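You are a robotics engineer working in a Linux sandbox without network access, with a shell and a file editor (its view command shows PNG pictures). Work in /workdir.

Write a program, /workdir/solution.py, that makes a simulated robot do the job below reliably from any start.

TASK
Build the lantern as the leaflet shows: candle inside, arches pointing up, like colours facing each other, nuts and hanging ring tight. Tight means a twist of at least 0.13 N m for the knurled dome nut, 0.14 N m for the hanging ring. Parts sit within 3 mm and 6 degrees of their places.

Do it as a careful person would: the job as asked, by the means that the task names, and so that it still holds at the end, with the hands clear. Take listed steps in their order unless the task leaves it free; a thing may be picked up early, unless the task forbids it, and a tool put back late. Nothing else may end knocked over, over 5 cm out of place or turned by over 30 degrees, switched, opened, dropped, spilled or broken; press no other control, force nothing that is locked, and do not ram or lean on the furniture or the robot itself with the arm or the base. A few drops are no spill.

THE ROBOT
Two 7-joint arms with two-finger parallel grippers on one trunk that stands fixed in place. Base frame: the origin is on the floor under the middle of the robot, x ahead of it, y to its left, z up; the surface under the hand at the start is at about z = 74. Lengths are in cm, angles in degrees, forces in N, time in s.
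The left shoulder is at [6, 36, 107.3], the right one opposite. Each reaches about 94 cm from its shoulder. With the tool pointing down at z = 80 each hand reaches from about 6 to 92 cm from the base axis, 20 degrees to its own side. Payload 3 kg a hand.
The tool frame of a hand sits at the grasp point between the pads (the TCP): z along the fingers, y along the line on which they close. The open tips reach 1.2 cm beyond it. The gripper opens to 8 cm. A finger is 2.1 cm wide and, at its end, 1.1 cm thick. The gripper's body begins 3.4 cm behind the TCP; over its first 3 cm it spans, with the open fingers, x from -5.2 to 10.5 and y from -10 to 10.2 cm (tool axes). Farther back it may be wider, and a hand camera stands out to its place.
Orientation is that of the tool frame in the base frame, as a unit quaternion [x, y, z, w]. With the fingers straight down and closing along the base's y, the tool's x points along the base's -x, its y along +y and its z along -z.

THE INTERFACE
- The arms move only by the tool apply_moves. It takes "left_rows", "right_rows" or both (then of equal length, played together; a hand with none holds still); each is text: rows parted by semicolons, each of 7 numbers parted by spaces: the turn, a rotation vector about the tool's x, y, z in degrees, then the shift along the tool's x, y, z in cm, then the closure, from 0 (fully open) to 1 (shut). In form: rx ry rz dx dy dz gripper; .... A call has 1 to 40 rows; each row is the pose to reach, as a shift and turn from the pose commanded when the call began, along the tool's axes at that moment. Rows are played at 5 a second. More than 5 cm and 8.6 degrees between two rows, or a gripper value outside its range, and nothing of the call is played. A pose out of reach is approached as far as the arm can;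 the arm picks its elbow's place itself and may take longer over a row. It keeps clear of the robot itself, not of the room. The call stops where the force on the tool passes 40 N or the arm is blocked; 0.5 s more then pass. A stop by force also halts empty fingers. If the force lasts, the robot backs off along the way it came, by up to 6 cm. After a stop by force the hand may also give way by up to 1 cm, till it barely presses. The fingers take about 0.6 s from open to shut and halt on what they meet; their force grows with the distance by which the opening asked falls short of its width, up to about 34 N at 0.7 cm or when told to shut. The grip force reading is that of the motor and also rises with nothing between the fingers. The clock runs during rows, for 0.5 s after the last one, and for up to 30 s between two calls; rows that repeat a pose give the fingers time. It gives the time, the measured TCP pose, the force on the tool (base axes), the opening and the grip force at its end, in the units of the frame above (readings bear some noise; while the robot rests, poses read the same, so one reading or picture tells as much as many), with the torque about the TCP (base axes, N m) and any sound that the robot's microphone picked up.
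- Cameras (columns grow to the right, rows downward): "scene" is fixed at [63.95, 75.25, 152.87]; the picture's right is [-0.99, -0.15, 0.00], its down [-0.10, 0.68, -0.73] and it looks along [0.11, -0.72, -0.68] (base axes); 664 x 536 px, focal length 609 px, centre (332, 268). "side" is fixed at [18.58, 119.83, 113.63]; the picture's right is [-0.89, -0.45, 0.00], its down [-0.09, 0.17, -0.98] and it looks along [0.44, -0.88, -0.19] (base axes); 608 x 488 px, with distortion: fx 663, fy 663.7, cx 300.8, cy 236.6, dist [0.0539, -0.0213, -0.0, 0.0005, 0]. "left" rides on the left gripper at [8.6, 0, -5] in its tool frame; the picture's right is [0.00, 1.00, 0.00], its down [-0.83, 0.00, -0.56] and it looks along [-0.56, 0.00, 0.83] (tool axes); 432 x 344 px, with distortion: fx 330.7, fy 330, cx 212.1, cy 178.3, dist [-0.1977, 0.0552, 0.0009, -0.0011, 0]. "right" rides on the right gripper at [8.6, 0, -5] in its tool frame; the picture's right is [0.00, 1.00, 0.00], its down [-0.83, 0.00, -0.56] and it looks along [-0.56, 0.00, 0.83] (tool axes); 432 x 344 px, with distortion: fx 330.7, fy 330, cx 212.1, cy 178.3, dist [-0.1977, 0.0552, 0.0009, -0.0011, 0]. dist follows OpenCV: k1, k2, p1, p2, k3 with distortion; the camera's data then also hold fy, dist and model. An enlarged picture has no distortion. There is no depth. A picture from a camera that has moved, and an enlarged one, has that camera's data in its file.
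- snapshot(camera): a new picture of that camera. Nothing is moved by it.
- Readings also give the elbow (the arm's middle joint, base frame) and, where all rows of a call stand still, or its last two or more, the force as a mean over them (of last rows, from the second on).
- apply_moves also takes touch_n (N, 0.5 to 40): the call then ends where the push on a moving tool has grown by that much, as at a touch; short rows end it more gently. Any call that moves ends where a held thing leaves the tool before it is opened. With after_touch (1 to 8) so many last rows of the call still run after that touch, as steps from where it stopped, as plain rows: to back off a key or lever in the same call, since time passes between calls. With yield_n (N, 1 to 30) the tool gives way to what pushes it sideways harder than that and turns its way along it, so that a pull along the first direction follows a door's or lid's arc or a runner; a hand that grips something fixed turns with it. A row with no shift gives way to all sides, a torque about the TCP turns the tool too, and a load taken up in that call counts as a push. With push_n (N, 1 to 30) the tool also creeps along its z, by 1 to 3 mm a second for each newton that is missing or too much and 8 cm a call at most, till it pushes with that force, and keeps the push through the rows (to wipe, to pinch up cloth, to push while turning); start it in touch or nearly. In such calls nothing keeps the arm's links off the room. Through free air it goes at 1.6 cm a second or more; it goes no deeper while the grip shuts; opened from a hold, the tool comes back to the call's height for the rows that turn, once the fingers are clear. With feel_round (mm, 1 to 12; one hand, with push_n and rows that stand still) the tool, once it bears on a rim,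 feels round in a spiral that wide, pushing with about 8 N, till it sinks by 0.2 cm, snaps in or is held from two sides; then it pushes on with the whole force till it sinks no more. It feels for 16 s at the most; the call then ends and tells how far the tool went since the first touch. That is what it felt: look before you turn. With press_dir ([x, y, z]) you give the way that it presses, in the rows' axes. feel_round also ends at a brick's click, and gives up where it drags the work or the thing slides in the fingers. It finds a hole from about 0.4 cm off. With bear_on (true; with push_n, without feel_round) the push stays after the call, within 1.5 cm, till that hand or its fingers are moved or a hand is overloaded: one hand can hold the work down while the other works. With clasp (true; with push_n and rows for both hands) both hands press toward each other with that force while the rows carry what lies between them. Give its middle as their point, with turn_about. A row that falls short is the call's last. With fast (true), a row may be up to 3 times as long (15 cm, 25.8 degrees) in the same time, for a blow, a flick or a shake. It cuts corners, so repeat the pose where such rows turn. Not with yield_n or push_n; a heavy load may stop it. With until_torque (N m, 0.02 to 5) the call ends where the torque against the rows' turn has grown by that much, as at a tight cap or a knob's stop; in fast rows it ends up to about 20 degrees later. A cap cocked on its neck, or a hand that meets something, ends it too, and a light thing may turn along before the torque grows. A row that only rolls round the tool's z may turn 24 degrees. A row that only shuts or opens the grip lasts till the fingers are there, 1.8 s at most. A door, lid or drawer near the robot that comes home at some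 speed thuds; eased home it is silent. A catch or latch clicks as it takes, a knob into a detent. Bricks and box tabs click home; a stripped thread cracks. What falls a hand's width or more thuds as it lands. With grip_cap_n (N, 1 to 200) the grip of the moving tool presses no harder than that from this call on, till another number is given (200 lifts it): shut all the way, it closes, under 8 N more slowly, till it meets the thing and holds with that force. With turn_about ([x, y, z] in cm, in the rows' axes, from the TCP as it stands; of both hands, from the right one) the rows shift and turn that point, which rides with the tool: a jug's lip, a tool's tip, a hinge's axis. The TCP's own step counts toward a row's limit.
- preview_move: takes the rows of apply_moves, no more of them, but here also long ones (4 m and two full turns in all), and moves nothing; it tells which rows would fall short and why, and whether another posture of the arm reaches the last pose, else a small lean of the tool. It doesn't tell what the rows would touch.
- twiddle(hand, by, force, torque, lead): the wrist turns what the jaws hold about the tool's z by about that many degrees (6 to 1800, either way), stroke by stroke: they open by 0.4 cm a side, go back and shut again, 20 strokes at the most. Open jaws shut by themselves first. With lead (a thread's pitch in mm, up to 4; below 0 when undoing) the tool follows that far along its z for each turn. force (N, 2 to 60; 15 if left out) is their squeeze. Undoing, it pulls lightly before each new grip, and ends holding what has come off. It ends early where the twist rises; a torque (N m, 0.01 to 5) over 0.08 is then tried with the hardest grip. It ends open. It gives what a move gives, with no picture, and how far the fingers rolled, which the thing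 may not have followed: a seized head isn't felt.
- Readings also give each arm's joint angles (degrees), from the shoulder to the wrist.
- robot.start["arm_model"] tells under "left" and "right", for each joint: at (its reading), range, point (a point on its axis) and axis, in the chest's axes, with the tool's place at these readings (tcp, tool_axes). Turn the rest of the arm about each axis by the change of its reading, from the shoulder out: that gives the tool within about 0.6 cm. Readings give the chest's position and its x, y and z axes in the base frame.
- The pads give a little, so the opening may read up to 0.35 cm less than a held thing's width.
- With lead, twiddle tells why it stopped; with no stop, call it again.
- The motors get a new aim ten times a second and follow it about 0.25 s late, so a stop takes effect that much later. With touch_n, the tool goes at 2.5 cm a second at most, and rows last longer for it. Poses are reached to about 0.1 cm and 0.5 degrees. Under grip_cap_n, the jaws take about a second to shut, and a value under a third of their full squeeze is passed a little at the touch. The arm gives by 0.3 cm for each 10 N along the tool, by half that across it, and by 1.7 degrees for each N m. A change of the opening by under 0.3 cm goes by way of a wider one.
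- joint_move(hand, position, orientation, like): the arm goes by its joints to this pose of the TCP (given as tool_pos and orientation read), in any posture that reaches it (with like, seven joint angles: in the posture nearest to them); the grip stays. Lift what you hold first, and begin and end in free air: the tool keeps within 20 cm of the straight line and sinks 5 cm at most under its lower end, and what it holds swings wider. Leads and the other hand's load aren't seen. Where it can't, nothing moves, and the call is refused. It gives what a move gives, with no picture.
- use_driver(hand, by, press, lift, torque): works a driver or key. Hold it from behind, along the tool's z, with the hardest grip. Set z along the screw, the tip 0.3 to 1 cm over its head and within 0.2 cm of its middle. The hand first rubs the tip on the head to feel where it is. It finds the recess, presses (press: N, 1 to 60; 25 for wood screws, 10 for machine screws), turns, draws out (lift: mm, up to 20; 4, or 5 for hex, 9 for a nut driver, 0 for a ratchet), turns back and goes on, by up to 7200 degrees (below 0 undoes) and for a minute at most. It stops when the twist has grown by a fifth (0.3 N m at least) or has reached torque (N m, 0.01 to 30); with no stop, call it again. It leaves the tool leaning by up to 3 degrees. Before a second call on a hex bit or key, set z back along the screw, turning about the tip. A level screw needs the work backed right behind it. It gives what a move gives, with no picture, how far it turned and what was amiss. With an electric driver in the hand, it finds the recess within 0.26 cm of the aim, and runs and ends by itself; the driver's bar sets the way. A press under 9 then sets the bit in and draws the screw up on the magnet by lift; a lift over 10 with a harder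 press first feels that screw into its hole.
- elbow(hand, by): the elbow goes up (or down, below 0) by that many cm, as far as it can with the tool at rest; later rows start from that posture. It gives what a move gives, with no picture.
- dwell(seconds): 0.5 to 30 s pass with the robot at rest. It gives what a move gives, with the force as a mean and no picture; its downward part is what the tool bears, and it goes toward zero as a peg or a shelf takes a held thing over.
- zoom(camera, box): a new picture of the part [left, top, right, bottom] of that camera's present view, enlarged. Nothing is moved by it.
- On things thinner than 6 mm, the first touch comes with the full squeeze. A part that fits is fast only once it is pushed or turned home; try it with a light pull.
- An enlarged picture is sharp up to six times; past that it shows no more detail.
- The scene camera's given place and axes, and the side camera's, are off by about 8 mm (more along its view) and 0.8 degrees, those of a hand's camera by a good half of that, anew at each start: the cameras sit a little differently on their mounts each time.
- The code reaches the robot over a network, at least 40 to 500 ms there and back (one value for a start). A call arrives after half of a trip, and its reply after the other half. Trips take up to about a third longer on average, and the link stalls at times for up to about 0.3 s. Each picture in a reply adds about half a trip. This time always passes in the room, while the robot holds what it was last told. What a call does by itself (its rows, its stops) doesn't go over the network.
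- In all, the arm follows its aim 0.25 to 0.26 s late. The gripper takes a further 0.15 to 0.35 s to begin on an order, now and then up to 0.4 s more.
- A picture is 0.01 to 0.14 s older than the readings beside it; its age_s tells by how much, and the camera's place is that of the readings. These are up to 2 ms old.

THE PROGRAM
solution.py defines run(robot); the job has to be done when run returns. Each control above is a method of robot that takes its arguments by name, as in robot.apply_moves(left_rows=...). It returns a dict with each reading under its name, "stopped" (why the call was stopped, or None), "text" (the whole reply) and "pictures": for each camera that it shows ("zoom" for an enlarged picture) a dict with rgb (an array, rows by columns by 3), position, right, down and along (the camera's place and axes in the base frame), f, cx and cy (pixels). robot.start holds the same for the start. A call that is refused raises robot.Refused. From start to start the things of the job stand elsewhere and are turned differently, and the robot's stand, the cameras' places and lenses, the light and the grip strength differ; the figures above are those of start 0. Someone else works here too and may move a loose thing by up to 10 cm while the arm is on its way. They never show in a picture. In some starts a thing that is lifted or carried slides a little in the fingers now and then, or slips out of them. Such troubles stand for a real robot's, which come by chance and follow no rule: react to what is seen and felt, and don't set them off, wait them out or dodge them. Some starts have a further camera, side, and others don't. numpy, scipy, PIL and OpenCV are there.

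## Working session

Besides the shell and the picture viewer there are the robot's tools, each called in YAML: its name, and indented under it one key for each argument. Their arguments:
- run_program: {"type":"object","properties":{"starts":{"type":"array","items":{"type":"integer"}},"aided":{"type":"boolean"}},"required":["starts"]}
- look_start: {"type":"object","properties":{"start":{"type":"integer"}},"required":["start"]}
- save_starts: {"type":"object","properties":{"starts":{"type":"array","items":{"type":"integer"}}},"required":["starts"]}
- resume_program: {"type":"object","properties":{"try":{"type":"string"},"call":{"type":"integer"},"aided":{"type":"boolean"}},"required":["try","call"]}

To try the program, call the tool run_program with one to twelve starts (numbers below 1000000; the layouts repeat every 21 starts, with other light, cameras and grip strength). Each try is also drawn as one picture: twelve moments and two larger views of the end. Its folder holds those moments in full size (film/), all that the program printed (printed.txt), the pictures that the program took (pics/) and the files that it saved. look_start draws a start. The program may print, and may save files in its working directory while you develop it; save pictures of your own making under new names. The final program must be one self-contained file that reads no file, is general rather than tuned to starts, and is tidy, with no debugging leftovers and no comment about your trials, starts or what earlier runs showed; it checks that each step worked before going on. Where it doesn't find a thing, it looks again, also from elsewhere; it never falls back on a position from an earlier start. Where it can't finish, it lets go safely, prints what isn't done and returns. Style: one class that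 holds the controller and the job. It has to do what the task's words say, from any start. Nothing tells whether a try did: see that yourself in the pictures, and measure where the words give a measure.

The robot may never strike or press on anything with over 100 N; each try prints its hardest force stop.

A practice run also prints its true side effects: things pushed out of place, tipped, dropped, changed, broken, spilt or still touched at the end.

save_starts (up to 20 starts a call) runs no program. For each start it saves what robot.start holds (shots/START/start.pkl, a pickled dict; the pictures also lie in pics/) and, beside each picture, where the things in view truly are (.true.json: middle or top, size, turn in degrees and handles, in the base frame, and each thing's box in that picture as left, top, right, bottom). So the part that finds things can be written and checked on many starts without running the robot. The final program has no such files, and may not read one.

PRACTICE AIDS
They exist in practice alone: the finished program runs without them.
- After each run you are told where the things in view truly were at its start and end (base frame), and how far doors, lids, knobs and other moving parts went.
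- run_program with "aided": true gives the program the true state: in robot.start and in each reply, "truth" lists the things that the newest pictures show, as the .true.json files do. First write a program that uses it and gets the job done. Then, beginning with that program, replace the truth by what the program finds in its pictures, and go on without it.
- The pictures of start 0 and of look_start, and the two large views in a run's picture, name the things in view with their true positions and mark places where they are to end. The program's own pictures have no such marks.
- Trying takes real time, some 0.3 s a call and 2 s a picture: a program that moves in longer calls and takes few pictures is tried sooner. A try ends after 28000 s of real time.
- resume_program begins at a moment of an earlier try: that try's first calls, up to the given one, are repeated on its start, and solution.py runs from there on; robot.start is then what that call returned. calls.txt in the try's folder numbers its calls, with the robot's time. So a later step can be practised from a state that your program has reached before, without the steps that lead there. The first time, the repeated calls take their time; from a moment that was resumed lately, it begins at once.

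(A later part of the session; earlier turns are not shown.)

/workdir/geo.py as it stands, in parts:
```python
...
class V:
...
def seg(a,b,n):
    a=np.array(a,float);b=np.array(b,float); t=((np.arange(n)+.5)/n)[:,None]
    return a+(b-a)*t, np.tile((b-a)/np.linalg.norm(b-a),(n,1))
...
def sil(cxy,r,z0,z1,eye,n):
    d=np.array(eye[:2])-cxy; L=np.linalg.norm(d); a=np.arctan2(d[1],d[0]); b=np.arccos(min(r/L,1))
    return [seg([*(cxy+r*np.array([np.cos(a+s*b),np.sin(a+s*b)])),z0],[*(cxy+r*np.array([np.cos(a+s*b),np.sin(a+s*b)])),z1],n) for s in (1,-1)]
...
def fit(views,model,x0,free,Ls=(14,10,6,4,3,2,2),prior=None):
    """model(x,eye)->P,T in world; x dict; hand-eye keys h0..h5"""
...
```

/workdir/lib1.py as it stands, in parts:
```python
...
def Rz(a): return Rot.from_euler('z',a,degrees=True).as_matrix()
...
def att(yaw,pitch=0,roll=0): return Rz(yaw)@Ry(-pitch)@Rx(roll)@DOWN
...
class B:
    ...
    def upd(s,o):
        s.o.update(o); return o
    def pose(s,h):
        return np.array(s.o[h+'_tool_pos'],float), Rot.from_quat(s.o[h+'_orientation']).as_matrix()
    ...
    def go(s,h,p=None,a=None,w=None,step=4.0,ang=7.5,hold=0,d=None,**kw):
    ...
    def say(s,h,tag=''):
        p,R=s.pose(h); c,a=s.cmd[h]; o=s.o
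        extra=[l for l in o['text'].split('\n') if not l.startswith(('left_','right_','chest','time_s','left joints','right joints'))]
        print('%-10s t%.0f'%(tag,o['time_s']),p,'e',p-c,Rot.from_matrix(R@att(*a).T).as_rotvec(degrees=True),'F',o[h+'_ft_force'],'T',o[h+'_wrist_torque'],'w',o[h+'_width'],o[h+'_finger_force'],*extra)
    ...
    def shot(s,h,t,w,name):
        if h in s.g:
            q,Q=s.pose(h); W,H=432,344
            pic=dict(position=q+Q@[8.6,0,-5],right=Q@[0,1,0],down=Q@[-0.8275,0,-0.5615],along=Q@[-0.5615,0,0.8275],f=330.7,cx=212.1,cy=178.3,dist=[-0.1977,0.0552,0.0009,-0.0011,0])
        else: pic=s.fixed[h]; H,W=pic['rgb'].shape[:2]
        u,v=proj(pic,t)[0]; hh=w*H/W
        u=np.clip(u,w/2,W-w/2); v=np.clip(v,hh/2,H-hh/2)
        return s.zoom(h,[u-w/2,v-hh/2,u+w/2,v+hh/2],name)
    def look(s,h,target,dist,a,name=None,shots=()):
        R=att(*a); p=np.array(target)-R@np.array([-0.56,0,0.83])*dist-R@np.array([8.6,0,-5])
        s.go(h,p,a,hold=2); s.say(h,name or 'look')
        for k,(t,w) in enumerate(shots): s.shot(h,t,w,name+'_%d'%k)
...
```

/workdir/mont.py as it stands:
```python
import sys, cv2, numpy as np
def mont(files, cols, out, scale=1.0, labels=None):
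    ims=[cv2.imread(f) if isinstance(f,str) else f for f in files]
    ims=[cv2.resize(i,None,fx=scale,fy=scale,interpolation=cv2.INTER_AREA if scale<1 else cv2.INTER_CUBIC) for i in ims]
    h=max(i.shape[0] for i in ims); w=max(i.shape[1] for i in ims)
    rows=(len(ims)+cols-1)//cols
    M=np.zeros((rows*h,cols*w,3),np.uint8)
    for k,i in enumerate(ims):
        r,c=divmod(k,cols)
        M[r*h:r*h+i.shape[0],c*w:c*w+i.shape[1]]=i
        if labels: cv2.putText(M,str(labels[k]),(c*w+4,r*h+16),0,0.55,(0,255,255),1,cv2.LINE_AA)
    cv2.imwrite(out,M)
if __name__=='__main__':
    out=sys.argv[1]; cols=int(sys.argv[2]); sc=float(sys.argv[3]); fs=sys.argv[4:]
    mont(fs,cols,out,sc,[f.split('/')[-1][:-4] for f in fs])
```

View /workdir/v/a.png

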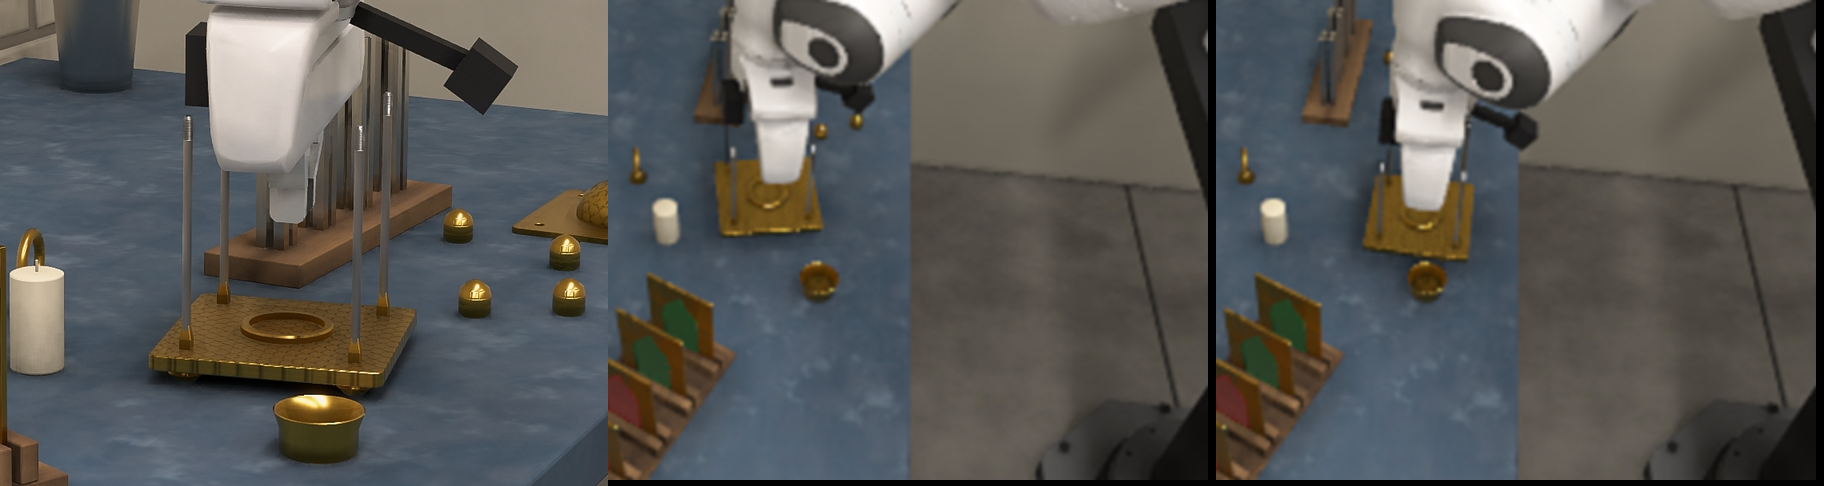

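```bash
cd /workdir; cat lib1.py > solution.py; cat >> solution.py <<'EOF'
def run(robot):
    b=B(robot); b.fixed=robot.start['pictures']
    b.go('right',[52,-40,104],0)
    h='left'; bx=np.array([70.468,2.152,0]); yb=12.95
    ex=Rz(yb)@[1,0,0]; ey=Rz(yb)@[0,1,0]
    for yaw,sg in ((yb,-1),(yb-180,1)):
        b.go(h,[62,2,94],yaw,w=4)
        for py in (-7,-4.2,0,4.2):
            row=[]
            for px in (2.6,3.4,4.2,5,7,9):
                # rod nearest at world offset (px,py); its neighbour lies farther out in y
                rod=bx-4.2*ex+(4.2 if py<=0 else -4.2)*ey
                p=rod-px*ex-py*ey
                b.go(h,[p[0],p[1],90]); b.go(h,[p[0],p[1],85])
                o=b.go(h,[p[0],p[1],77.5],step=.5,touch_n=2.5)
                z=b.pose(h)[0][2]
                row.append('%.1f'%(z-87.3) if o['stopped'] else 'free')
                b.go(h,[p[0],p[1],90])
            print('tool x sign',sg,'tool y',-sg*py,row)
EOF
```

```text
(no output)
```

run_program:
  starts: [0]
  aided: true

```text
start 0: the program ran to its end; ended at 319 s after 196 calls; force stops 0; side effects: none; picture: runs/007_start0/film.png
truly, at the start (base frame, cm): lantern base middle [70.5, 2.1, 80.6], turned -77.0 degrees; grooved pillar middle [78.7, -13.7, 80.6], turned -92.0 degrees; grooved pillar middle [78.5, -18.9, 80.6], turned -92.0 degrees; grooved pillar middle [78.3, -24.1, 80.6], turned -92.0 degrees; grooved pillar middle [78.2, -29.3, 80.6], turned -92.0 degrees; red glazed panel middle [82.4, 37.8, 80.0], turned -24.0 degrees; green glazed panel middle [78.6, 29.0, 80.0], turned -24.0 degrees; red glazed panel middle [80.5, 33.4, 80.0], turned -24.0 degrees; green glazed panel middle [76.7, 24.6, 80.0], turned -24.0 degrees; candle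 cup middle [63.9, 14.1, 75.0], turned -67.0 degrees; candle middle [81.4, 9.0, 76.5], turned -107.0 degrees; lantern roof middle [64.1, -33.3, 76.5], turned -90.0 degrees; knurled dome nut middle [61.0, -12.8, 75.0], turned -84.0 degrees; knurled dome nut middle [71.8, -24.6, 75.0], turned -87.0 degrees; knurled dome nut middle [65.4, -10.2, 75.0], turned -55.0 degrees; knurled dome nut middle [64.2, -21.6, 75.0], turned -118.0 degrees
truly, at the end (base frame, cm): lantern base middle [71.0, 1.9, 80.6], turned -76.0 degrees; grooved pillar middle [78.7, -13.7, 80.6], turned -92.0 degrees; grooved pillar middle [78.5, -18.9, 80.6], turned -92.0 degrees; grooved pillar middle [78.3, -24.1, 80.6], turned -92.0 degrees; grooved pillar middle [78.2, -29.3, 80.6], turned -92.0 degrees; red glazed panel middle [82.4, 37.8, 80.0], turned -24.0 degrees; green glazed panel middle [78.6, 29.0, 80.0], turned -24.0 degrees; red glazed panel middle [80.5, 33.4, 80.0], turned -24.0 degrees; green glazed panel middle [76.7, 24.6, 80.0], turned -24.0 degrees; candle cup middle [63.9, 14.1, 75.0], turned -67.0 degrees; candle middle [81.4, 9.0, 76.5], turned -107.0 degrees; lantern roof middle [64.1, -33.3, 76.5], turned -90.0 degrees; knurled dome nut middle [61.0, -12.8, 75.0], turned -84.0 degrees; knurled dome nut middle [71.8, -24.6, 75.0], turned -87.0 degrees; knurled dome nut middle [65.4, -10.2, 75.0], turned -55.0 degrees; knurled dome nut middle [64.2, -21.6, 75.0], turned -118.0 degrees
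tool x sign -1 tool y -7 ['-3.1', '-3.6', '-4.5', '-5.9', 'free', 'free']
tool x sign -1 tool y -4.2 ['-3.1', '-3.7', '-4.5', '-5.7', 'free', 'free']
tool x sign -1 tool y 0 ['-3.4', '-4.5', '-4.5', '-4.5', 'free', 'free']
tool x sign -1 tool y 4.2 ['-3.4', '-4.6', '-5.4', '-7.5', 'free', 'free']
tool x sign 1 tool y 7 ['-3.4', '-4.6', '-5.6', 'free', 'free', 'free']
tool x sign 1 tool y 4.2 ['-3.5', '-4.6', '-5.5', '-8.5', 'free', 'free']
tool x sign 1 tool y 0 ['-3.4', '-6.3', '-8.0', '-7.9', '-6.3', '-5.0']
tool x sign 1 tool y -4.2 ['-3.5', '-4.3', '-5.5', '-7.7', 'free', 'free']
```

```bash
cd /workdir; cat lib1.py > solution.py; cat >> solution.py <<'EOF'
def run(robot):
    b=B(robot); b.fixed=robot.start['pictures']
    h='left'
    b.go('right',[52,-40,104],0)
    b.go(h,[45,20,95],0,w=0.2); b.go(h,[45,20,73.5]); b.go(h,[49,20,73.5])
    b.go(h,[58,20,73.5],step=.4,touch_n=2.5); b.say(h,'edge')
    ex=b.pose(h)[0][0]+1.05
    print('edge',ex)
    for yaw in (0,-45,-90):
        row=[]
        b.go(h,[ex-4,20,78],yaw)
        for px in {0:(2,2.6,3.4,4.2,5,5.6),-45:(3,6,7,8,9,10),-90:(3,7,9,10,11)}[yaw]:
            b.go(h,[ex-px,20,78]); b.go(h,[ex-px,20,73])
            o=b.go(h,[ex-px,20,65],step=.5,touch_n=2.5)
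            row.append((px,'%.1f'%(b.pose(h)[0][2]-74) if o['stopped'] else 'free'))
            b.go(h,[ex-px,20,78])
        print('table',yaw,row)
    b.go(h,[50,30,100],0)
    # grip a rod
    b.go(h,[65.43,5.30,92],-32,w=6); b.go(h,[65.43,5.30,86.5],step=.5,touch_n=2.5); b.say(h,'rod'); b.go(h,w=0,hold=2); b.say(h,'rod grip')
    b.go(h,d=[0,0,1.0],step=.25,hold=4); b.say(h,'lift'); b.shot('side',[70,2,80],150,'A0'); b.go(h,d=[0,0,-1.0],step=.25,hold=2); b.go(h,w=6,hold=2); b.go(h,d=[0,0,10])
    b.go(h,[50,30,100],0)
    h='right'
    b.go(h,[70,-36,94],-2,w=2)
    for py in (4.2,7,0):
        row=[]
        for px in (2.6,3.4,4.2,5):
            p=[78.2-.9-px,-29.3-py]
            b.go(h,[*p,88]); b.go(h,[*p,84])
            o=b.go(h,[*p,78],step=.5,touch_n=2.5)
            row.append((px,'%.1f'%(b.pose(h)[0][2]-85.9) if o['stopped'] else 'free'))
            b.go(h,[*p,88])
        print('pillar',py,row)
EOF
```

```text
(no output)
```

run_program:
  starts: [0]
  aided: true

```text
start 0: the program ran to its end; ended at 216 s after 135 calls; force stops 0; side effects: none; picture: runs/008_start0/film.png
truly, at the start (base frame, cm): lantern base middle [70.5, 2.1, 80.6], turned -77.0 degrees; grooved pillar middle [78.7, -13.7, 80.6], turned -92.0 degrees; grooved pillar middle [78.5, -18.9, 80.6], turned -92.0 degrees; grooved pillar middle [78.3, -24.1, 80.6], turned -92.0 degrees; grooved pillar middle [78.2, -29.3, 80.6], turned -92.0 degrees; red glazed panel middle [82.4, 37.8, 80.0], turned -24.0 degrees; green glazed panel middle [78.6, 29.0, 80.0], turned -24.0 degrees; red glazed panel middle [80.5, 33.4, 80.0], turned -24.0 degrees; green glazed panel middle [76.7, 24.6, 80.0], turned -24.0 degrees; candle cup middle [63.9, 14.1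, 75.0], turned -67.0 degrees; candle middle [81.4, 9.0, 76.5], turned -107.0 degrees; lantern roof middle [64.1, -33.3, 76.5], turned -90.0 degrees; knurled dome nut middle [61.0, -12.8, 75.0], turned -84.0 degrees; knurled dome nut middle [71.8, -24.6, 75.0], turned -87.0 degrees; knurled dome nut middle [65.4, -10.2, 75.0], turned -55.0 degrees; knurled dome nut middle [64.2, -21.6, 75.0], turned -118.0 degrees
truly, at the end (base frame, cm): lantern base middle [70.5, 2.2, 80.6], turned -77.0 degrees; grooved pillar middle [78.7, -13.7, 80.6], turned -92.0 degrees; grooved pillar middle [78.5, -18.9, 80.6], turned -92.0 degrees; grooved pillar middle [78.4, -24.1, 80.6], turned -92.0 degrees; grooved pillar middle [78.2, -29.3, 80.6], turned -99.0 degrees; red glazed panel middle [82.4, 37.8, 80.0], turned -24.0 degrees; green glazed panel middle [78.6, 29.0, 80.0], turned -24.0 degrees; red glazed panel middle [80.5, 33.4, 80.0], turned -24.0 degrees; green glazed panel middle [76.7, 24.6, 80.0], turned -24.0 degrees; candle cup middle [63.9, 14.1, 75.0], turned -67.0 degrees; candle middle [81.4, 9.0, 76.5], turned -107.0 degrees; lantern roof middle [64.1, -33.3, 76.5], turned -90.0 degrees; knurled dome nut middle [61.0, -12.8, 75.0], turned -84.0 degrees; knurled dome nut middle [71.8, -24.6, 75.0], turned -87.0 degrees; knurled dome nut middle [65.4, -10.2, 75.0], turned -55.0 degrees; knurled dome nut middle [64.2, -21.6, 75.0], turned -118.0 degrees
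edge       t10 [52.83 20.02 73.48] e [0. 0. 0.] [ 0. -0.  0.] F [-1.4, 0.6, 0.2] T [-0.01, -0.03, 0.03] w 0.13 0.1 stopped in row 12 (left hand): the force on the tool changed by as much as was asked; the commanded pose now lies on the row's line, as far along as the tool got
edge 53.879999999999995
table 0 [(2, '-2.7'), (2.6, '-3.0'), (3.4, '-3.6'), (4.2, '-4.3'), (5, '-4.5'), (5.6, 'free')]
table -45 [(3, '-3.0'), (6, '-3.4'), (7, '-3.4'), (8, '-3.4'), (9, '-3.3'), (10, 'free')]
table -90 [(3, '-3.0'), (7, '-3.4'), (9, '-3.4'), (10, '-6.1'), (11, 'free')]
rod        t133 [65.42  5.34 86.46] e [-0.01  0.04 -0.04] [-0.08  0.14 -0.05] F [0.3, 0.5, 0.3] T [0.0, 0.0, -0.03] w 6.0 0.1
rod grip   t135 [65.42  5.34 86.46] e [-0.01  0.04 -0.04] [-0.08  0.14 -0.05] F [0.4, 1.3, 0.7] T [0.08, 0.08, 0.01] w 0.44 34.2
lift       t137 [65.51  5.41 87.28] e [ 0.08  0.11 -0.22] [ 0.09  0.33 -0.05] F [0.6, 0.6, -5.1] T [0.04, 0.11, -0.01] w 0.44 33.8
pillar 4.2 [(2.6, '-2.9'), (3.4, '-3.3'), (4.2, 'free'), (5, 'free')]
pillar 7 [(2.6, '-2.9'), (3.4, '-3.3'), (4.2, '-4.1'), (5, 'free')]
pillar 0 [(2.6, '-2.9'), (3.4, '-3.5'), (4.2, '-4.5'), (5, '-4.5')]
```

```bash
cd /workdir; cat lib1.py > solution.py; cat >> solution.py <<'EOF'
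def run(robot):
    b=B(robot); b.fixed=robot.start['pictures']
    b.go('right',[52,-45,104],0)
    h='left'
    def base():
        t=[t for t in b.o['truth'] if t['name']=='lantern base'][0]
        return np.array(t['centre'][:2]+[0]),t['yaw']
    for yaw,sg,k,w in ((-32,-1,2,1),(-122,1,3,1),(-122,1,3,7.5)):
        b.go(h,[62,2,94],yaw,w=w)
        R=att(yaw)
        for py in ((-9,-7,-4.2,-2,0,2,4.2,7,9) if w==1 else (0,4.2)):
            row=[]
            b.upd(robot.snapshot(camera='side'))
            for px in (2.2,3.2,4.2,5):
                bx,yb=base()
                rod=bx+Rz(yb+90*k)@[4.2,4.2,0]
                p=rod-R@[sg*px,py,0]
                b.go(h,[p[0],p[1],86.5]); b.go(h,[p[0],p[1],85.2],hold=1)
                o=b.go(h,[p[0],p[1],78],step=.2,touch_n=1.6)
                z=b.pose(h)[0][2]
                row.append('%.1f'%(z-87.3) if o['stopped'] else 'free')
                b.go(h,[p[0],p[1],89.5])
            print('w',w,'x sign',sg,'y',py,row,base())
EOF
```

```text
(no output)
```

run_program:
  starts: [0]
  aided: true

```text
start 0: the program ran to its end; ended at 634 s after 344 calls; force stops 3, the hardest at 43 N; side effects: none; picture: runs/009_start0/film.png
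truly, at the start (base frame, cm): lantern base middle [70.5, 2.1, 80.6], turned -77.0 degrees; grooved pillar middle [78.7, -13.7, 80.6], turned -92.0 degrees; grooved pillar middle [78.5, -18.9, 80.6], turned -92.0 degrees; grooved pillar middle [78.3, -24.1, 80.6], turned -92.0 degrees; grooved pillar middle [78.2, -29.3, 80.6], turned -92.0 degrees; red glazed panel middle [82.4, 37.8, 80.0], turned -24.0 degrees; green glazed panel middle [78.6, 29.0, 80.0], turned -24.0 degrees; red glazed panel middle [80.5, 33.4, 80.0], turned -24.0 degrees; green glazed panel middle [76.7, 24.6, 80.0], turned -24.0 degrees; candle cup middle [63.9, 14.1, 75.0], turned -67.0 degrees; candle middle [81.4, 9.0, 76.5], turned -107.0 degrees; lantern roof middle [64.1, -33.3, 76.5], turned -90.0 degrees; knurled dome nut middle [61.0, -12.8, 75.0], turned -84.0 degrees; knurled dome nut middle [71.8, -24.6, 75.0], turned -87.0 degrees; knurled dome nut middle [65.4, -10.2, 75.0], turned -55.0 degrees; knurled dome nut middle [64.2, -21.6, 75.0], turned -118.0 degrees
truly, at the end (base frame, cm): lantern base middle [70.0, 2.1, 80.6], turned -80.0 degrees; grooved pillar middle [78.7, -13.7, 80.6], turned -94.0 degrees; grooved pillar middle [78.5, -18.9, 80.6], turned -93.0 degrees; grooved pillar middle [78.4, -24.1, 80.6], turned -92.0 degrees; grooved pillar middle [78.2, -29.3, 80.6], turned -92.0 degrees; red glazed panel middle [82.4, 37.8, 80.0], turned -24.0 degrees; green glazed panel middle [78.6, 29.0, 80.0], turned -24.0 degrees; red glazed panel middle [80.5, 33.4, 80.0], turned -24.0 degrees; green glazed panel middle [76.7, 24.6, 80.0], turned -24.0 degrees; candle cup middle [63.9, 14.1, 75.0], turned -67.0 degrees; candle middle [81.4, 9.0, 76.5], turned -107.0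 degrees; lantern roof middle [64.1, -33.3, 76.5], turned -90.0 degrees; knurled dome nut middle [61.0, -12.8, 75.0], turned -84.0 degrees; knurled dome nut middle [71.8, -24.6, 75.0], turned -87.0 degrees; knurled dome nut middle [65.4, -10.2, 75.0], turned -55.0 degrees; knurled dome nut middle [64.2, -21.6, 75.0], turned -118.0 degrees
w 1 x sign -1 y -9 ['-3.4', '-3.5', '-6.2', 'free'] (array([70.5,  2.1,  0. ]), -77.0)
w 1 x sign -1 y -7 ['-2.9', '-3.5', '-4.5', '-5.5'] (array([70.5,  2.1,  0. ]), -77.0)
w 1 x sign -1 y -4.2 ['-2.9', '-3.5', '-4.4', '-5.4'] (array([70.5,  2.1,  0. ]), -77.0)
w 1 x sign -1 y -2 ['-3.4', '-3.5', '-5.7', '-7.1'] (array([70.5,  2.1,  0. ]), -77.0)
w 1 x sign -1 y 0 ['-3.5', '-3.5', '-4.5', '-4.5'] (array([70.5,  2.1,  0. ]), -77.0)
w 1 x sign -1 y 2 ['-3.4', '-4.5', '-6.8', '-8.3'] (array([70.6,  2.1,  0. ]), -77.0)
w 1 x sign -1 y 4.2 ['-3.5', '-3.5', '-5.3', '-6.2'] (array([70.6,  2.1,  0. ]), -77.0)
w 1 x sign -1 y 7 ['-3.5', '-3.5', '-5.3', '-6.6'] (array([70.6,  2.1,  0. ]), -77.0)
w 1 x sign -1 y 9 ['-3.5', '-3.5', '-8.0', 'free'] (array([70.6,  2.1,  0. ]), -77.0)
w 1 x sign 1 y -9 ['-3.2', '-3.5', '-4.3', '-4.8'] (array([70. ,  2.1,  0. ]), -80.0)
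w 1 x sign 1 y -7 ['-2.7', '-3.2', '-4.6', '-5.3'] (array([70. ,  2.1,  0. ]), -81.0)
w 1 x sign 1 y -4.2 ['-2.9', '-3.4', '-4.7', '-6.3'] (array([70. ,  2.1,  0. ]), -80.0)
w 1 x sign 1 y -2 ['-3.4', '-3.5', '-6.2', '-8.0'] (array([70. ,  2.1,  0. ]), -80.0)
w 1 x sign 1 y 0 ['-3.5', '-3.8', '-7.8', '-8.2'] (array([70. ,  2.1,  0. ]), -80.0)
w 1 x sign 1 y 2 ['-3.6', '-3.7', '-7.1', 'free'] (array([70. ,  2.1,  0. ]), -80.0)
w 1 x sign 1 y 4.2 ['-3.7', '-3.8', '-5.5', '-6.8'] (array([70. ,  2.1,  0. ]), -80.0)
w 1 x sign 1 y 7 ['-3.8', '-3.9', '-6.1', '-8.5'] (array([70. ,  2.1,  0. ]), -80.0)
w 1 x sign 1 y 9 ['-3.9', '-4.0', 'free', 'free'] (array([70. ,  2.1,  0. ]), -80.0)
w 7.5 x sign 1 y 0 ['-3.4', '-3.4', '-7.0', '-8.0'] (array([70. ,  2.1,  0. ]), -80.0)
w 7.5 x sign 1 y 4.2 ['-3.4', '-3.5', '-5.3', '-6.3'] (array([70. ,  2.1,  0. ]), -80.0)
```

```bash
cd /workdir; cat > dev1.py <<'EOF'
HE={'left':dict(h0=-.2,h1=.402,h2=-.534,h3=.155,h4=.024,h5=.093),'right':dict(h0=0,h1=.25,h2=0,h3=.17,h4=.2,h5=-.1)}
@place
def basem(x,eye):
    L=[]
    for k in range(4):
        R=Rz(90*k); P,T=seg([5.8,-4.8,1.52],[5.8,4.8,1.52],30); L.append((P@R.T,T@R.T))
        L+=sil((R@[4.21,4.21,0])[:2],.22,3.5,12.9,eye,20)
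    return L
def truth(b,name):
    b.upd(b.r.snapshot(camera='side'))
    return [t for t in b.o['truth'] if name in t['name']]
def fit_base(b,h,tag):
    t=truth(b,'base')[0]; c=[*t['centre'][:2],80]
    b.look(h,c,30,(-30,0,0),tag+'a',[(c,240)]); b.look(h,c,30,(-110,0,0),tag+'b',[(c,240)])
    x=fit([V(tag+'a_0'),V(tag+'b_0')],basem,dict(HE[h],x=c[0],y=c[1],z=74,yaw=t['yaw']),['x','y','yaw'],Ls=(8,5,3,2))
    return np.array([x['x'],x['y'],0]),(x['yaw']+45)%90-45
def fine(b,h,p,tol=0.04):
    for i in range(5):
        e=np.array(p[:2])-b.pose(h)[0][:2]
        if np.linalg.norm(e)<tol: break
        b.go(h,d=[*e,0])
    b.say(h,'fine%d'%i)
EOF
cat lib1.py geo.py dev1.py > solution.py; cat >> solution.py <<'EOF'
def run(robot):
    b=B(robot); b.fixed=robot.start['pictures']
    b.go('right',[52,-45,104],0)
    h='left'
    b.go(h,[65.43,5.30,92],-122,w=3); b.go(h,[65.43,5.30,85.2],step=1,touch_n=2.5); b.say(h,'rod'); b.go(h,w=0,hold=2); b.say(h,'rod grip')
    b.go(h,d=[0,0,.2],hold=2); b.say(h,'lift')
    b.go(h,d=[-2,0,0],step=.3); b.say(h,'drag'); print(truth(b,'base'))
    b.go(h,d=[-2,-1,0],step=.3,hold=2); b.say(h,'drag'); print(truth(b,'base'))
    b.go(h,d=[0,0,-.2],hold=2); b.go(h,w=3,hold=2); b.go(h,d=[0,0,10])
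    bx,yb=fit_base(b,h,'B'); print(bx,yb)
    # cup
    b.go(h,[63.85,14.15,92],-90,w=6); b.go(h,[63.85,14.15,78],step=2,touch_n=4); b.go(h,[63.85,14.15,76.75],step=.5,touch_n=4); fine(b,h,[63.85,14.15])
    b.go(h,w=0,hold=5,grip_cap_n=12); b.say(h,'cup'); b.shot('side',[63.85,14.15,77],100,'C0')
    b.go(h,d=[0,0,14],step=2); b.say(h,'up'); b.shot(h,b.pose(h)[0]-[0,0,1.5],200,'C1')
    b.go(h,bx+[0,0,91],yb-90,step=2); b.go(h,bx+[0,0,84],step=1,touch_n=3);  b.go(h,bx+[0,0,82],step=.2,touch_n=1.6); b.say(h,'low'); b.go(h,d=[0,0,.2]); fine(b,h,bx)
    b.shot('side',bx+[0,0,80],120,'C2')
    b.go(h,w=5,hold=3); b.say(h,'open'); print(truth(b,'cup')); b.shot('side',bx+[0,0,80],120,'C3')
    b.go(h,d=[0,0,10],step=2)
    # candle
    c=[81.4,9.04]
    b.go(h,[*c,92],(-20,0),w=5); b.go(h,[*c,81],step=2,touch_n=4); b.go(h,[*c,79.2],step=.5,touch_n=4); fine(b,h,c)
    b.go(h,w=0,hold=5,grip_cap_n=12); b.say(h,'candle'); b.shot('side',[*c,77],100,'C4')
    b.go(h,d=[0,0,14],step=2); b.say(h,'up'); b.shot(h,b.pose(h)[0]-[0,0,2.5],200,'C5')
    b.go(h,bx+[0,0,93],yb-90,step=2); b.go(h,bx+[0,0,84],step=1,touch_n=3);  b.go(h,bx+[0,0,82],step=.2,touch_n=1.6); b.say(h,'low'); b.go(h,d=[0,0,.2]); fine(b,h,bx)
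    b.go(h,w=4,hold=3); b.say(h,'open'); print(truth(b,'candle')); b.shot('side',bx+[0,0,80],120,'C6')
    b.go(h,d=[0,0,10],step=2)
    b.look(h,bx+[0,0,77],26,(-100,0,0),'C7',[(bx+[0,0,77],100)])
    b.go(h,[52,35,104],0)
EOF
```

```text
(no output)
```

run_program:
  starts: [0]
  aided: true

```text
start 0: the program ran to its end; ended at 105 s after 56 calls; force stops 0; side effects: none; picture: runs/010_start0/film.png
truly, at the start (base frame, cm): lantern base middle [70.5, 2.1, 80.6], turned -77.0 degrees; grooved pillar middle [78.7, -13.7, 80.6], turned -92.0 degrees; grooved pillar middle [78.5, -18.9, 80.6], turned -92.0 degrees; grooved pillar middle [78.3, -24.1, 80.6], turned -92.0 degrees; grooved pillar middle [78.2, -29.3, 80.6], turned -92.0 degrees; red glazed panel middle [82.4, 37.8, 80.0], turned -24.0 degrees; green glazed panel middle [78.6, 29.0, 80.0], turned -24.0 degrees; red glazed panel middle [80.5, 33.4, 80.0], turned -24.0 degrees; green glazed panel middle [76.7, 24.6, 80.0], turned -24.0 degrees; candle cup middle [63.9, 14.1, 75.0], turned -67.0 degrees; candle middle [81.4, 9.0, 76.5], turned -107.0 degrees; lantern roof middle [64.1, -33.3, 76.5], turned -90.0 degrees; knurled dome nut middle [61.0, -12.8, 75.0], turned -84.0 degrees; knurled dome nut middle [71.8, -24.6, 75.0], turned -87.0 degrees; knurled dome nut middle [65.4, -10.2, 75.0], turned -55.0 degrees; knurled dome nut middle [64.2, -21.6, 75.0], turned -118.0 degrees
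truly, at the end (base frame, cm): lantern base middle [66.7, 1.6, 80.6], turned -71.0 degrees; grooved pillar middle [78.7, -13.7, 80.6], turned -92.0 degrees; grooved pillar middle [78.5, -18.9, 80.6], turned -92.0 degrees; grooved pillar middle [78.3, -24.1, 80.6], turned -92.0 degrees; grooved pillar middle [78.2, -29.3, 80.6], turned -92.0 degrees; red glazed panel middle [82.4, 37.8, 80.0], turned -24.0 degrees; green glazed panel middle [78.6, 29.0, 80.0], turned -24.0 degrees; red glazed panel middle [80.5, 33.4, 80.0], turned -24.0 degrees; green glazed panel middle [76.7, 24.6, 80.0], turned -24.0 degrees; candle cup middle [66.7, 1.6, 76.6], turned -48.0 degrees; candle middle [66.8, 1.7, 78.5], turned -157.0 degrees; lantern roof middle [64.1, -33.3, 76.5], turned -90.0 degrees; knurled dome nut middle [61.0, -12.8, 75.0], turned -84.0 degrees; knurled dome nut middle [71.8, -24.6, 75.0], turned -87.0 degrees; knurled dome nut middle [65.4, -10.2, 75.0], turned -55.0 degrees; knurled dome nut middle [64.2, -21.6, 75.0], turned -118.0 degrees

median px 0.148 inl 0.95 559
{'x': '66.716+-0.001', 'y': '1.647+-0.001', 'yaw': '-71.210+-0.010'}
[66.72  1.65  0.  ] 18.790330446243672
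fine0      t42 [63.87 14.15 76.65] e [ 0.02  0.   -0.1 ] [-0.16 -0.    0.16] F [0.4, 0.6, -0.1] T [0.02, -0.05, 0.0] w 6.04 0.1
cup        t46 [63.86 14.15 76.65] e [ 0.01  0.   -0.1 ] [-0.24 -0.08  0.16] F [-0.7, -0.2, -0.2] T [-0.02, 0.02, 0.0] w 4.05 10.1
up         t48 [63.76 14.23 90.77] e [-0.09  0.08  0.02] [-0.24 -0.08  0.16] F [0.2, 0.2, -0.6] T [-0.01, 0.06, -0.04] w 4.05 10.0
low        t57 [66.71  1.62 82.97] e [0. 0. 0.] [-0. -0. -0.] F [-0.5, -0.1, 0.2] T [-0.02, 0.03, -0.04] w 4.05 10.1 stopped in row 7 (left hand): the force on the tool changed by as much as was asked; the commanded pose now lies on the row's line, as far along as the tool got
fine4      t62 [66.75  1.65 83.23] e [0.   0.07 0.06] [-0.07 -0.09  0.07] F [0.0, 0.6, -0.2] T [0.0, 0.0, -0.02] w 4.05 10.0
open       t64 [66.75  1.62 83.23] e [0.   0.04 0.06] [-0.08  0.48  0.07] F [0.2, 0.2, 0.8] T [-0.03, 0.04, 0.01] w 4.98 0.1
[{'name': 'candle cup', 'centre': [66.7, 1.6, 76.6], 'size': [4.2, 4.2, 2.1], 'yaw': -48.0, 'tilt': 0, 'foot_top_z': [75.6, 77.7]}]
fine1      t77 [81.4   9.02 79.12] e [-0.03  0.03 -0.08] [-0.17  0.38 -0.04] F [0.2, 0.5, 0.3] T [0.0, 0.06, -0.01] w 4.98 0.2
candle     t81 [81.41  9.02 79.14] e [-0.02  0.03 -0.06] [-0.17  0.38 -0.04] F [-0.5, 0.3, 0.7] T [0.0, -0.01, 0.03] w 2.62 10.0
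up         t84 [81.44  9.14 93.25] e [0.01 0.15 0.05] [-0.19  0.27 -0.04] F [0.9, -0.8, -0.1] T [0.0, -0.02, 0.04] w 2.62 9.9
low        t93 [66.76  1.67 83.02] e [0. 0. 0.] [-0. -0. -0.] F [-0.1, 0.7, -0.2] T [-0.01, 0.01, -0.04] w 2.62 10.0 stopped in row 7 (left hand): the force on the tool changed by as much as was asked; the commanded pose now lies on the row's line, as far along as the tool got
fine0      t94 [66.73  1.66 83.18] e [-0.03 -0.01 -0.04] [ 0.11 -0.64 -0.  ] F [-0.1, 0.2, -1.4] T [0.04, 0.0, -0.01] w 2.62 10.1
open       t96 [66.73  1.66 83.18] e [-0.03 -0.01 -0.04] [ 0.11 -0.64 -0.  ] F [-0.2, -0.5, -0.1] T [-0.01, -0.02, -0.01] w 4.02 0.0
[{'name': 'candle cup', 'centre': [66.7, 1.6, 76.6], 'size': [4.2, 4.2, 2.1], 'yaw': -48.0, 'tilt': 0, 'foot_top_z': [75.6, 77.7]}, {'name': 'candle', 'centre': [66.8, 1.7, 78.5], 'size': [2.7, 2.7, 5.0], 'yaw': -157.0, 'tilt': 0, 'foot_top_z': [76.0, 81.0]}]
C7         t101 [67.67  7.58 93.55] e [-0.08  0.06 -0.03] [ 0.06 -0.25 -0.3 ] F [0.5, -1.1, -0.3] T [0.01, 0.01, 0.0] w 4.02 0.0
```

```bash
cd /workdir; R=runs/010_start0; head -8 $R/printed.txt | cut -c1-200; python3 mont.py v/a.png 4 0.75 $R/C0.png $R/C1.png $R/C2.png $R/C3.png $R/C4.png $R/C5.png $R/C6.png $R/C7_0.png; wc -l $R/calls.txt
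```

```text
rod        t10 [65.42  5.34 85.23] e [-0.01  0.04  0.03] [0.04 0.16 0.15] F [-0.1, 0.4, -0.2] T [-0.02, 0.01, 0.0] w 3.04 0.0
rod grip   t12 [65.43  5.33 85.24] e [0.   0.03 0.04] [-0.06  0.1   0.05] F [-0.8, -0.8, 0.5] T [-0.14, 0.01, -0.06] w 0.43 34.4
lift       t14 [65.42  5.33 85.27] e [-0.01  0.03 -0.13] [0.09 0.31 0.05] F [0.7, 0.2, -4.8] T [-0.01, 0.06, 0.03] w 0.43 34.3
drag       t16 [63.47  5.34 85.31] e [ 0.04  0.04 -0.09] [0.14 0.21 0.05] F [0.4, 1.2, -3.6] T [0.06, 0.07, 0.0] w 0.43 33.9
[{'name': 'lantern base', 'centre': [68.5, 2.3, 80.7], 'size': [11.6, 11.6, 13.3], 'yaw': -75.0, 'tilt': 0, 'foot_top_z': [74.0, 87.3]}]
drag       t19 [61.4   4.35 85.3 ] e [-0.03  0.05 -0.1 ] [0.19 0.37 0.15] F [-0.1, -0.2, -3.1] T [0.06, 0.02, 0.03] w 0.43 33.9
[{'name': 'lantern base', 'centre': [66.7, 1.7, 80.7], 'size': [11.6, 11.6, 13.3], 'yaw': -71.0, 'tilt': 0, 'foot_top_z': [74.0, 87.4]}]
Ba         t28 [59.55  5.78 99.85] e [-0.05  0.08 -0.05] [-0.17 -0.19 -0.27] F [0.0, 0.5, 0.1] T [0.01, -0.01, 0.02] w 3.02 0.0
56 runs/010_start0/calls.txt
```

View /workdir/v/a.png

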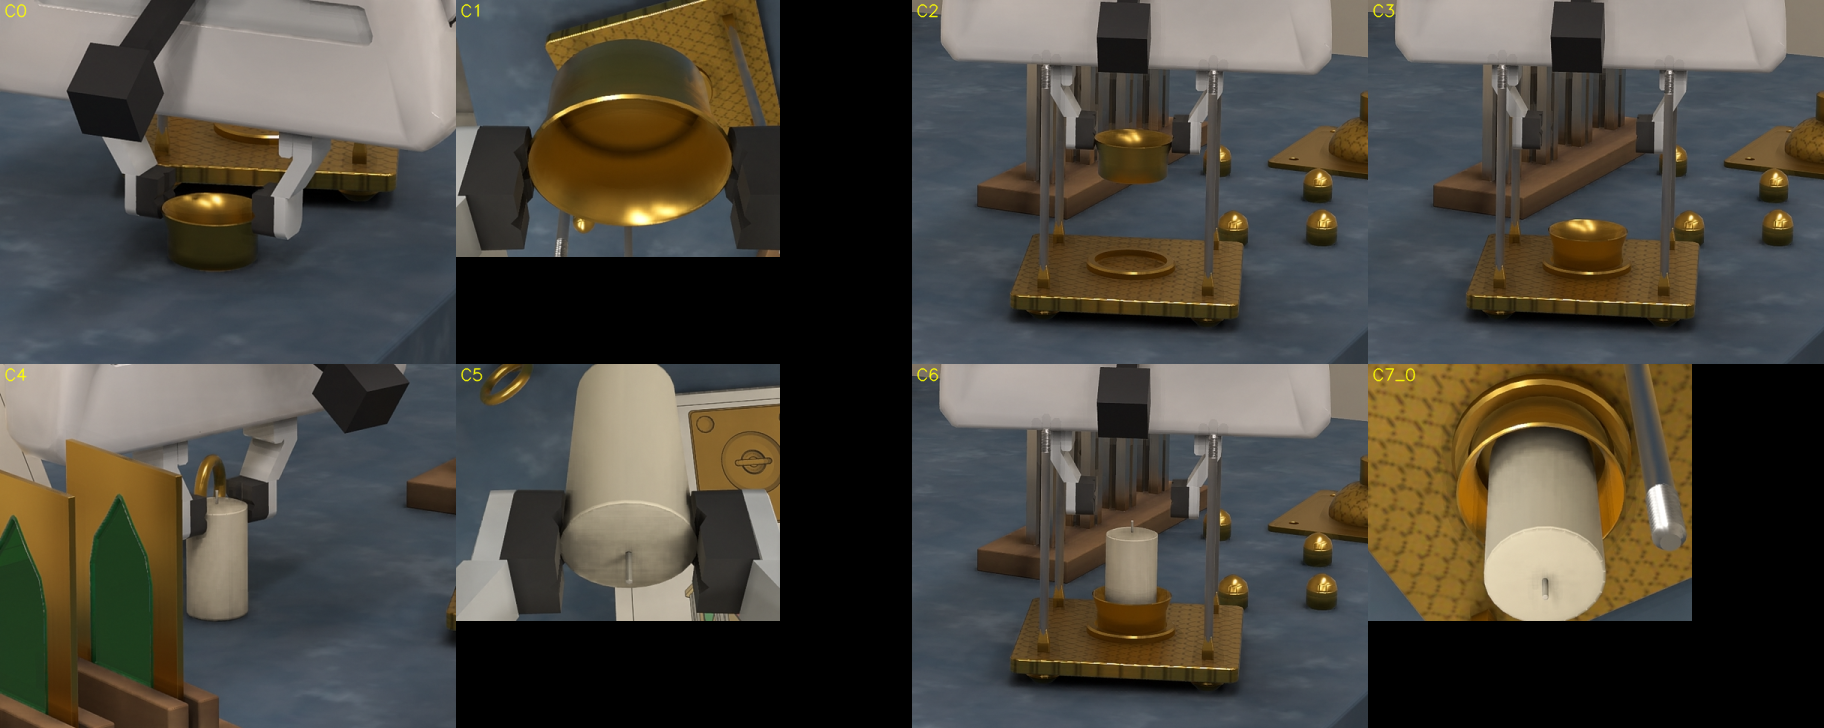

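```bash
cd /workdir; cat lib1.py geo.py dev1.py > solution.py; cat >> solution.py <<'EOF'
def run(robot):
    b=B(robot); b.fixed=pickle.load(open('/workdir/shots/0/start.pkl','rb'))['pictures']
    bx=np.array([66.716,1.647,0]); yb=18.79
    h='right'
    P=[(78.69,-13.7),(78.51,-18.9),(78.33,-24.1),(78.15,-29.3)]
    offs=[(0,0),(0,0.12),(0.0,-.2),(0,0)]
    for i,k in enumerate((0,1,3,2)):
        c=P[i]
        b.go(h,[*c,100],-2,w=3.2); b.go(h,[*c,88],step=3)
        if i==0: b.shot(h,[*c,84],200,'P_pre')
        b.go(h,[*c,85.0],step=1,touch_n=3); fine(b,h,c)
        b.go(h,w=0,hold=3,grip_cap_n=200); b.say(h,'grip')
        b.go(h,d=[0,0,4],step=.5,hold=1); b.say(h,'lift'); b.go(h,d=[0,0,11.5],step=2,hold=1); b.say(h,'lift')
        p=b.pose(h)[0]
        if i==0: b.shot(h,p-[0,0,3],300,'P_a'); b.shot(h,p-[0,0,9],80,'P_b'); b.shot('side',[*c,78],70,'P_c')
        rod=bx+Rz(yb+90*k-90)@[4.2,4.2,0]
        t=rod+Rz(yb)@[*offs[i],0]
        b.go(h,t+[0,0,100],yb,step=2); b.go(h,t+[0,0,97.5],step=1); fine(b,h,t)
        if i==0: b.shot(h,rod+[0,0,87.5],90,'P_d'); b.shot('side',rod+[0,0,87.5],60,'P_e')
        b.go(h,d=[0,0,-2],step=.2,touch_n=2.5); b.say(h,'in')
        if b.o['stopped']:
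            b.go(h,d=[0,0,1]); b.go(h,rod+[0,0,97.5]); fine(b,h,rod); b.go(h,d=[0,0,-2],step=.2,touch_n=2.5); b.say(h,'in2')
        b.go(h,rod+[0,0,87.5],step=.5,touch_n=4); b.say(h,'down')
        b.go(h,rod+[0,0,84.5],step=.2,touch_n=5); b.say(h,'seat')
        b.go(h,w=3.2,hold=3); b.go(h,d=[0,0,15],step=2)
    print(truth(b,'pillar'))
    b.look(h,bx+[0,0,86],20,(yb,-25,0),'P_f',[(bx+[0,0,86],260)])
    b.go(h,[52,-40,104],0)
EOF
```

```text
(no output)
```

resume_program:
  try: "010_start0"
  call: 56
  aided: true

```text
start 0: the program crashed; ended at 1599 s after 1012 calls; force stops 0; side effects: lantern pillar0 is still touched; picture: runs/011_start0/film.png
truly, at the start (base frame, cm): lantern base middle [70.5, 2.1, 80.6], turned -77.0 degrees; grooved pillar middle [78.7, -13.7, 80.6], turned -92.0 degrees; grooved pillar middle [78.5, -18.9, 80.6], turned -92.0 degrees; grooved pillar middle [78.3, -24.1, 80.6], turned -92.0 degrees; grooved pillar middle [78.2, -29.3, 80.6], turned -92.0 degrees; red glazed panel middle [82.4, 37.8, 80.0], turned -24.0 degrees; green glazed panel middle [78.6, 29.0, 80.0], turned -24.0 degrees; red glazed panel middle [80.5, 33.4, 80.0], turned -24.0 degrees; green glazed panel middle [76.7, 24.6, 80.0], turned -24.0 degrees; candle cup middle [63.9, 14.1, 75.0], turned -67.0 degrees; candle middle [81.4, 9.0, 76.5], turned -107.0 degrees; lantern roof middle [64.1, -33.3, 76.5], turned -90.0 degrees; knurled dome nut middle [61.0, -12.8, 75.0], turned -84.0 degrees; knurled dome nut middle [71.8, -24.6, 75.0], turned -87.0 degrees; knurled dome nut middle [65.4, -10.2, 75.0], turned -55.0 degrees; knurled dome nut middle [64.2, -21.6, 75.0], turned -118.0 degrees
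truly, at the end (base frame, cm): lantern base middle [66.8, 1.7, 80.6], turned -69.0 degrees; grooved pillar middle [71.6, -1.6, 92.5], turned -71.0 degrees; grooved pillar middle [78.5, -18.9, 80.6], turned -92.0 degrees; grooved pillar middle [78.3, -24.1, 80.6], turned -92.0 degrees; grooved pillar middle [78.2, -29.3, 80.6], turned -92.0 degrees; red glazed panel middle [82.4, 37.8, 80.0], turned -24.0 degrees; green glazed panel middle [78.6, 29.0, 80.0], turned -24.0 degrees; red glazed panel middle [80.5, 33.4, 80.0], turned -24.0 degrees; green glazed panel middle [76.7, 24.6, 80.0], turned -24.0 degrees; candle cup middle [66.9, 1.6, 76.6], turned -47.0 degrees; candle middle [66.9, 1.7, 78.5], turned -157.0 degrees; lantern roof middle [64.1, -33.3, 76.5], turned -90.0 degrees; knurled dome nut middle [61.0, -12.8, 75.0], turned -84.0 degrees; knurled dome nut middle [71.8, -24.6, 75.0], turned -87.0 degrees; knurled dome nut middle [65.4, -10.2, 75.0], turned -55.0 degrees; knurled dome nut middle [64.2, -21.6, 75.0], turned -118.0 degrees
02, -0.07, -0.01] w 1.78 34.5 stopped in row 2 (right hand): the force on the tool changed by as much as was asked; the commanded pose now lies on the row's line, as far along as the tool got
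Traceback (most recent call last):
  File "solution.py", line 195, in run
    b.go(h,rod+[0,0,84.5],step=.2,touch_n=5); b.say(h,'seat')
    ~~~~^^^^^^^^^^^^^^^^^^^^^^^^^^^^^^^^^^^^
  File "solution.py", line 35, in go
    s.go(h,(p+p0)/2,(a+a0)/2,step=step,ang=ang,**kw); return s.go(h,p,a,step=step,ang=ang,hold=hold,**kw)
                                                             ~~~~^^^^^^^^^^^^^^^^^^^^^^^^^^^^^^^^^^^^^^^^
  File "solution.py", line 35, in go
    s.go(h,(p+p0)/2,(a+a0)/2,step=step,ang=ang,**kw); return s.go(h,p,a,step=step,ang=ang,hold=hold,**kw)
                                                             ~~~~^^^^^^^^^^^^^^^^^^^^^^^^^^^^^^^^^^^^^^^^
  File "solution.py", line 35, in go
    s.go(h,(p+p0)/2,(a+a0)/2,step=step,ang=ang,**kw); return s.go(h,p,a,step=step,ang=ang,hold=hold,**kw)
                                                             ~~~~^^^^^^^^^^^^^^^^^^^^^^^^^^^^^^^^^^^^^^^^
  File "solution.py", line 39, in go
    o=s.upd(s.r.apply_moves(**{h+'_rows':t},**kw))
            ~~~~~~~~~~~~~~~^^^^^^^^^^^^^^^^^^^^^^
RecursionError: maximum recursion depth exceeded
```

```bash
cd /workdir; R=runs/011_start0; head -9 $R/printed.txt | cut -c1-200; python3 mont.py v/a.png 3 0.9 $R/P_pre.png $R/P_[a-e].png
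```

```text
fine1      t112 [ 78.71 -13.72  84.99] e [-0.12 -0.08 -0.01] [0.12 0.11 0.05] F [0.9, -0.1, 0.2] T [0.04, 0.02, 0.04] w 3.15 0.1
grip       t114 [ 78.71 -13.73  84.98] e [-0.12 -0.09 -0.02] [0.12 0.11 0.05] F [0.1, -0.2, -1.0] T [-0.03, 0.0, 0.01] w 1.78 33.8
lift       t116 [ 78.78 -13.71  89.02] e [-0.05 -0.07  0.02] [0.12 0.11 0.05] F [0.5, -0.1, -1.0] T [-0.03, 0.02, 0.0] w 1.78 34.1
lift       t119 [ 78.78 -13.67 100.57] e [-0.05 -0.03  0.07] [0.12 0.11 0.05] F [-0.1, 1.1, -0.2] T [0.02, -0.01, 0.0] w 1.78 34.4
fine1      t125 [72.05 -0.95 97.41] e [-0.08 -0.05 -0.09] [-0.11 -0.02 -0.03] F [0.1, -0.2, -0.5] T [-0.01, 0.02, 0.0] w 1.78 34.0
in         t128 [72.05 -1.   96.84] e [0. 0. 0.] [ 0. -0.  0.] F [-0.5, -0.2, -0.5] T [0.0, -0.02, -0.02] w 1.78 34.0 stopped in row 6 (right hand): the force on the tool changed by as much as was ask
fine1      t131 [72.02 -1.   97.6 ] e [0.03 0.1  0.1 ] [ 0.13 -0.09  0.  ] F [-1.0, -0.2, -1.8] T [-0.01, 0.0, 0.02] w 1.78 33.6
in2        t133 [72.   -0.98 96.82] e [0. 0. 0.] [ 0. -0.  0.] F [0.2, -0.6, -0.4] T [0.01, 0.0, 0.02] w 1.78 33.9 stopped in row 5 (right hand): the force on the tool changed by as much as was asked;
down       t134 [71.99 -0.98 96.82] e [0. 0. 0.] [ 0. -0.  0.] F [0.3, -0.7, 0.4] T [0.02, -0.07, -0.01] w 1.78 34.5 stopped in row 2 (right hand): the force on the tool changed by as much as was aske
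```

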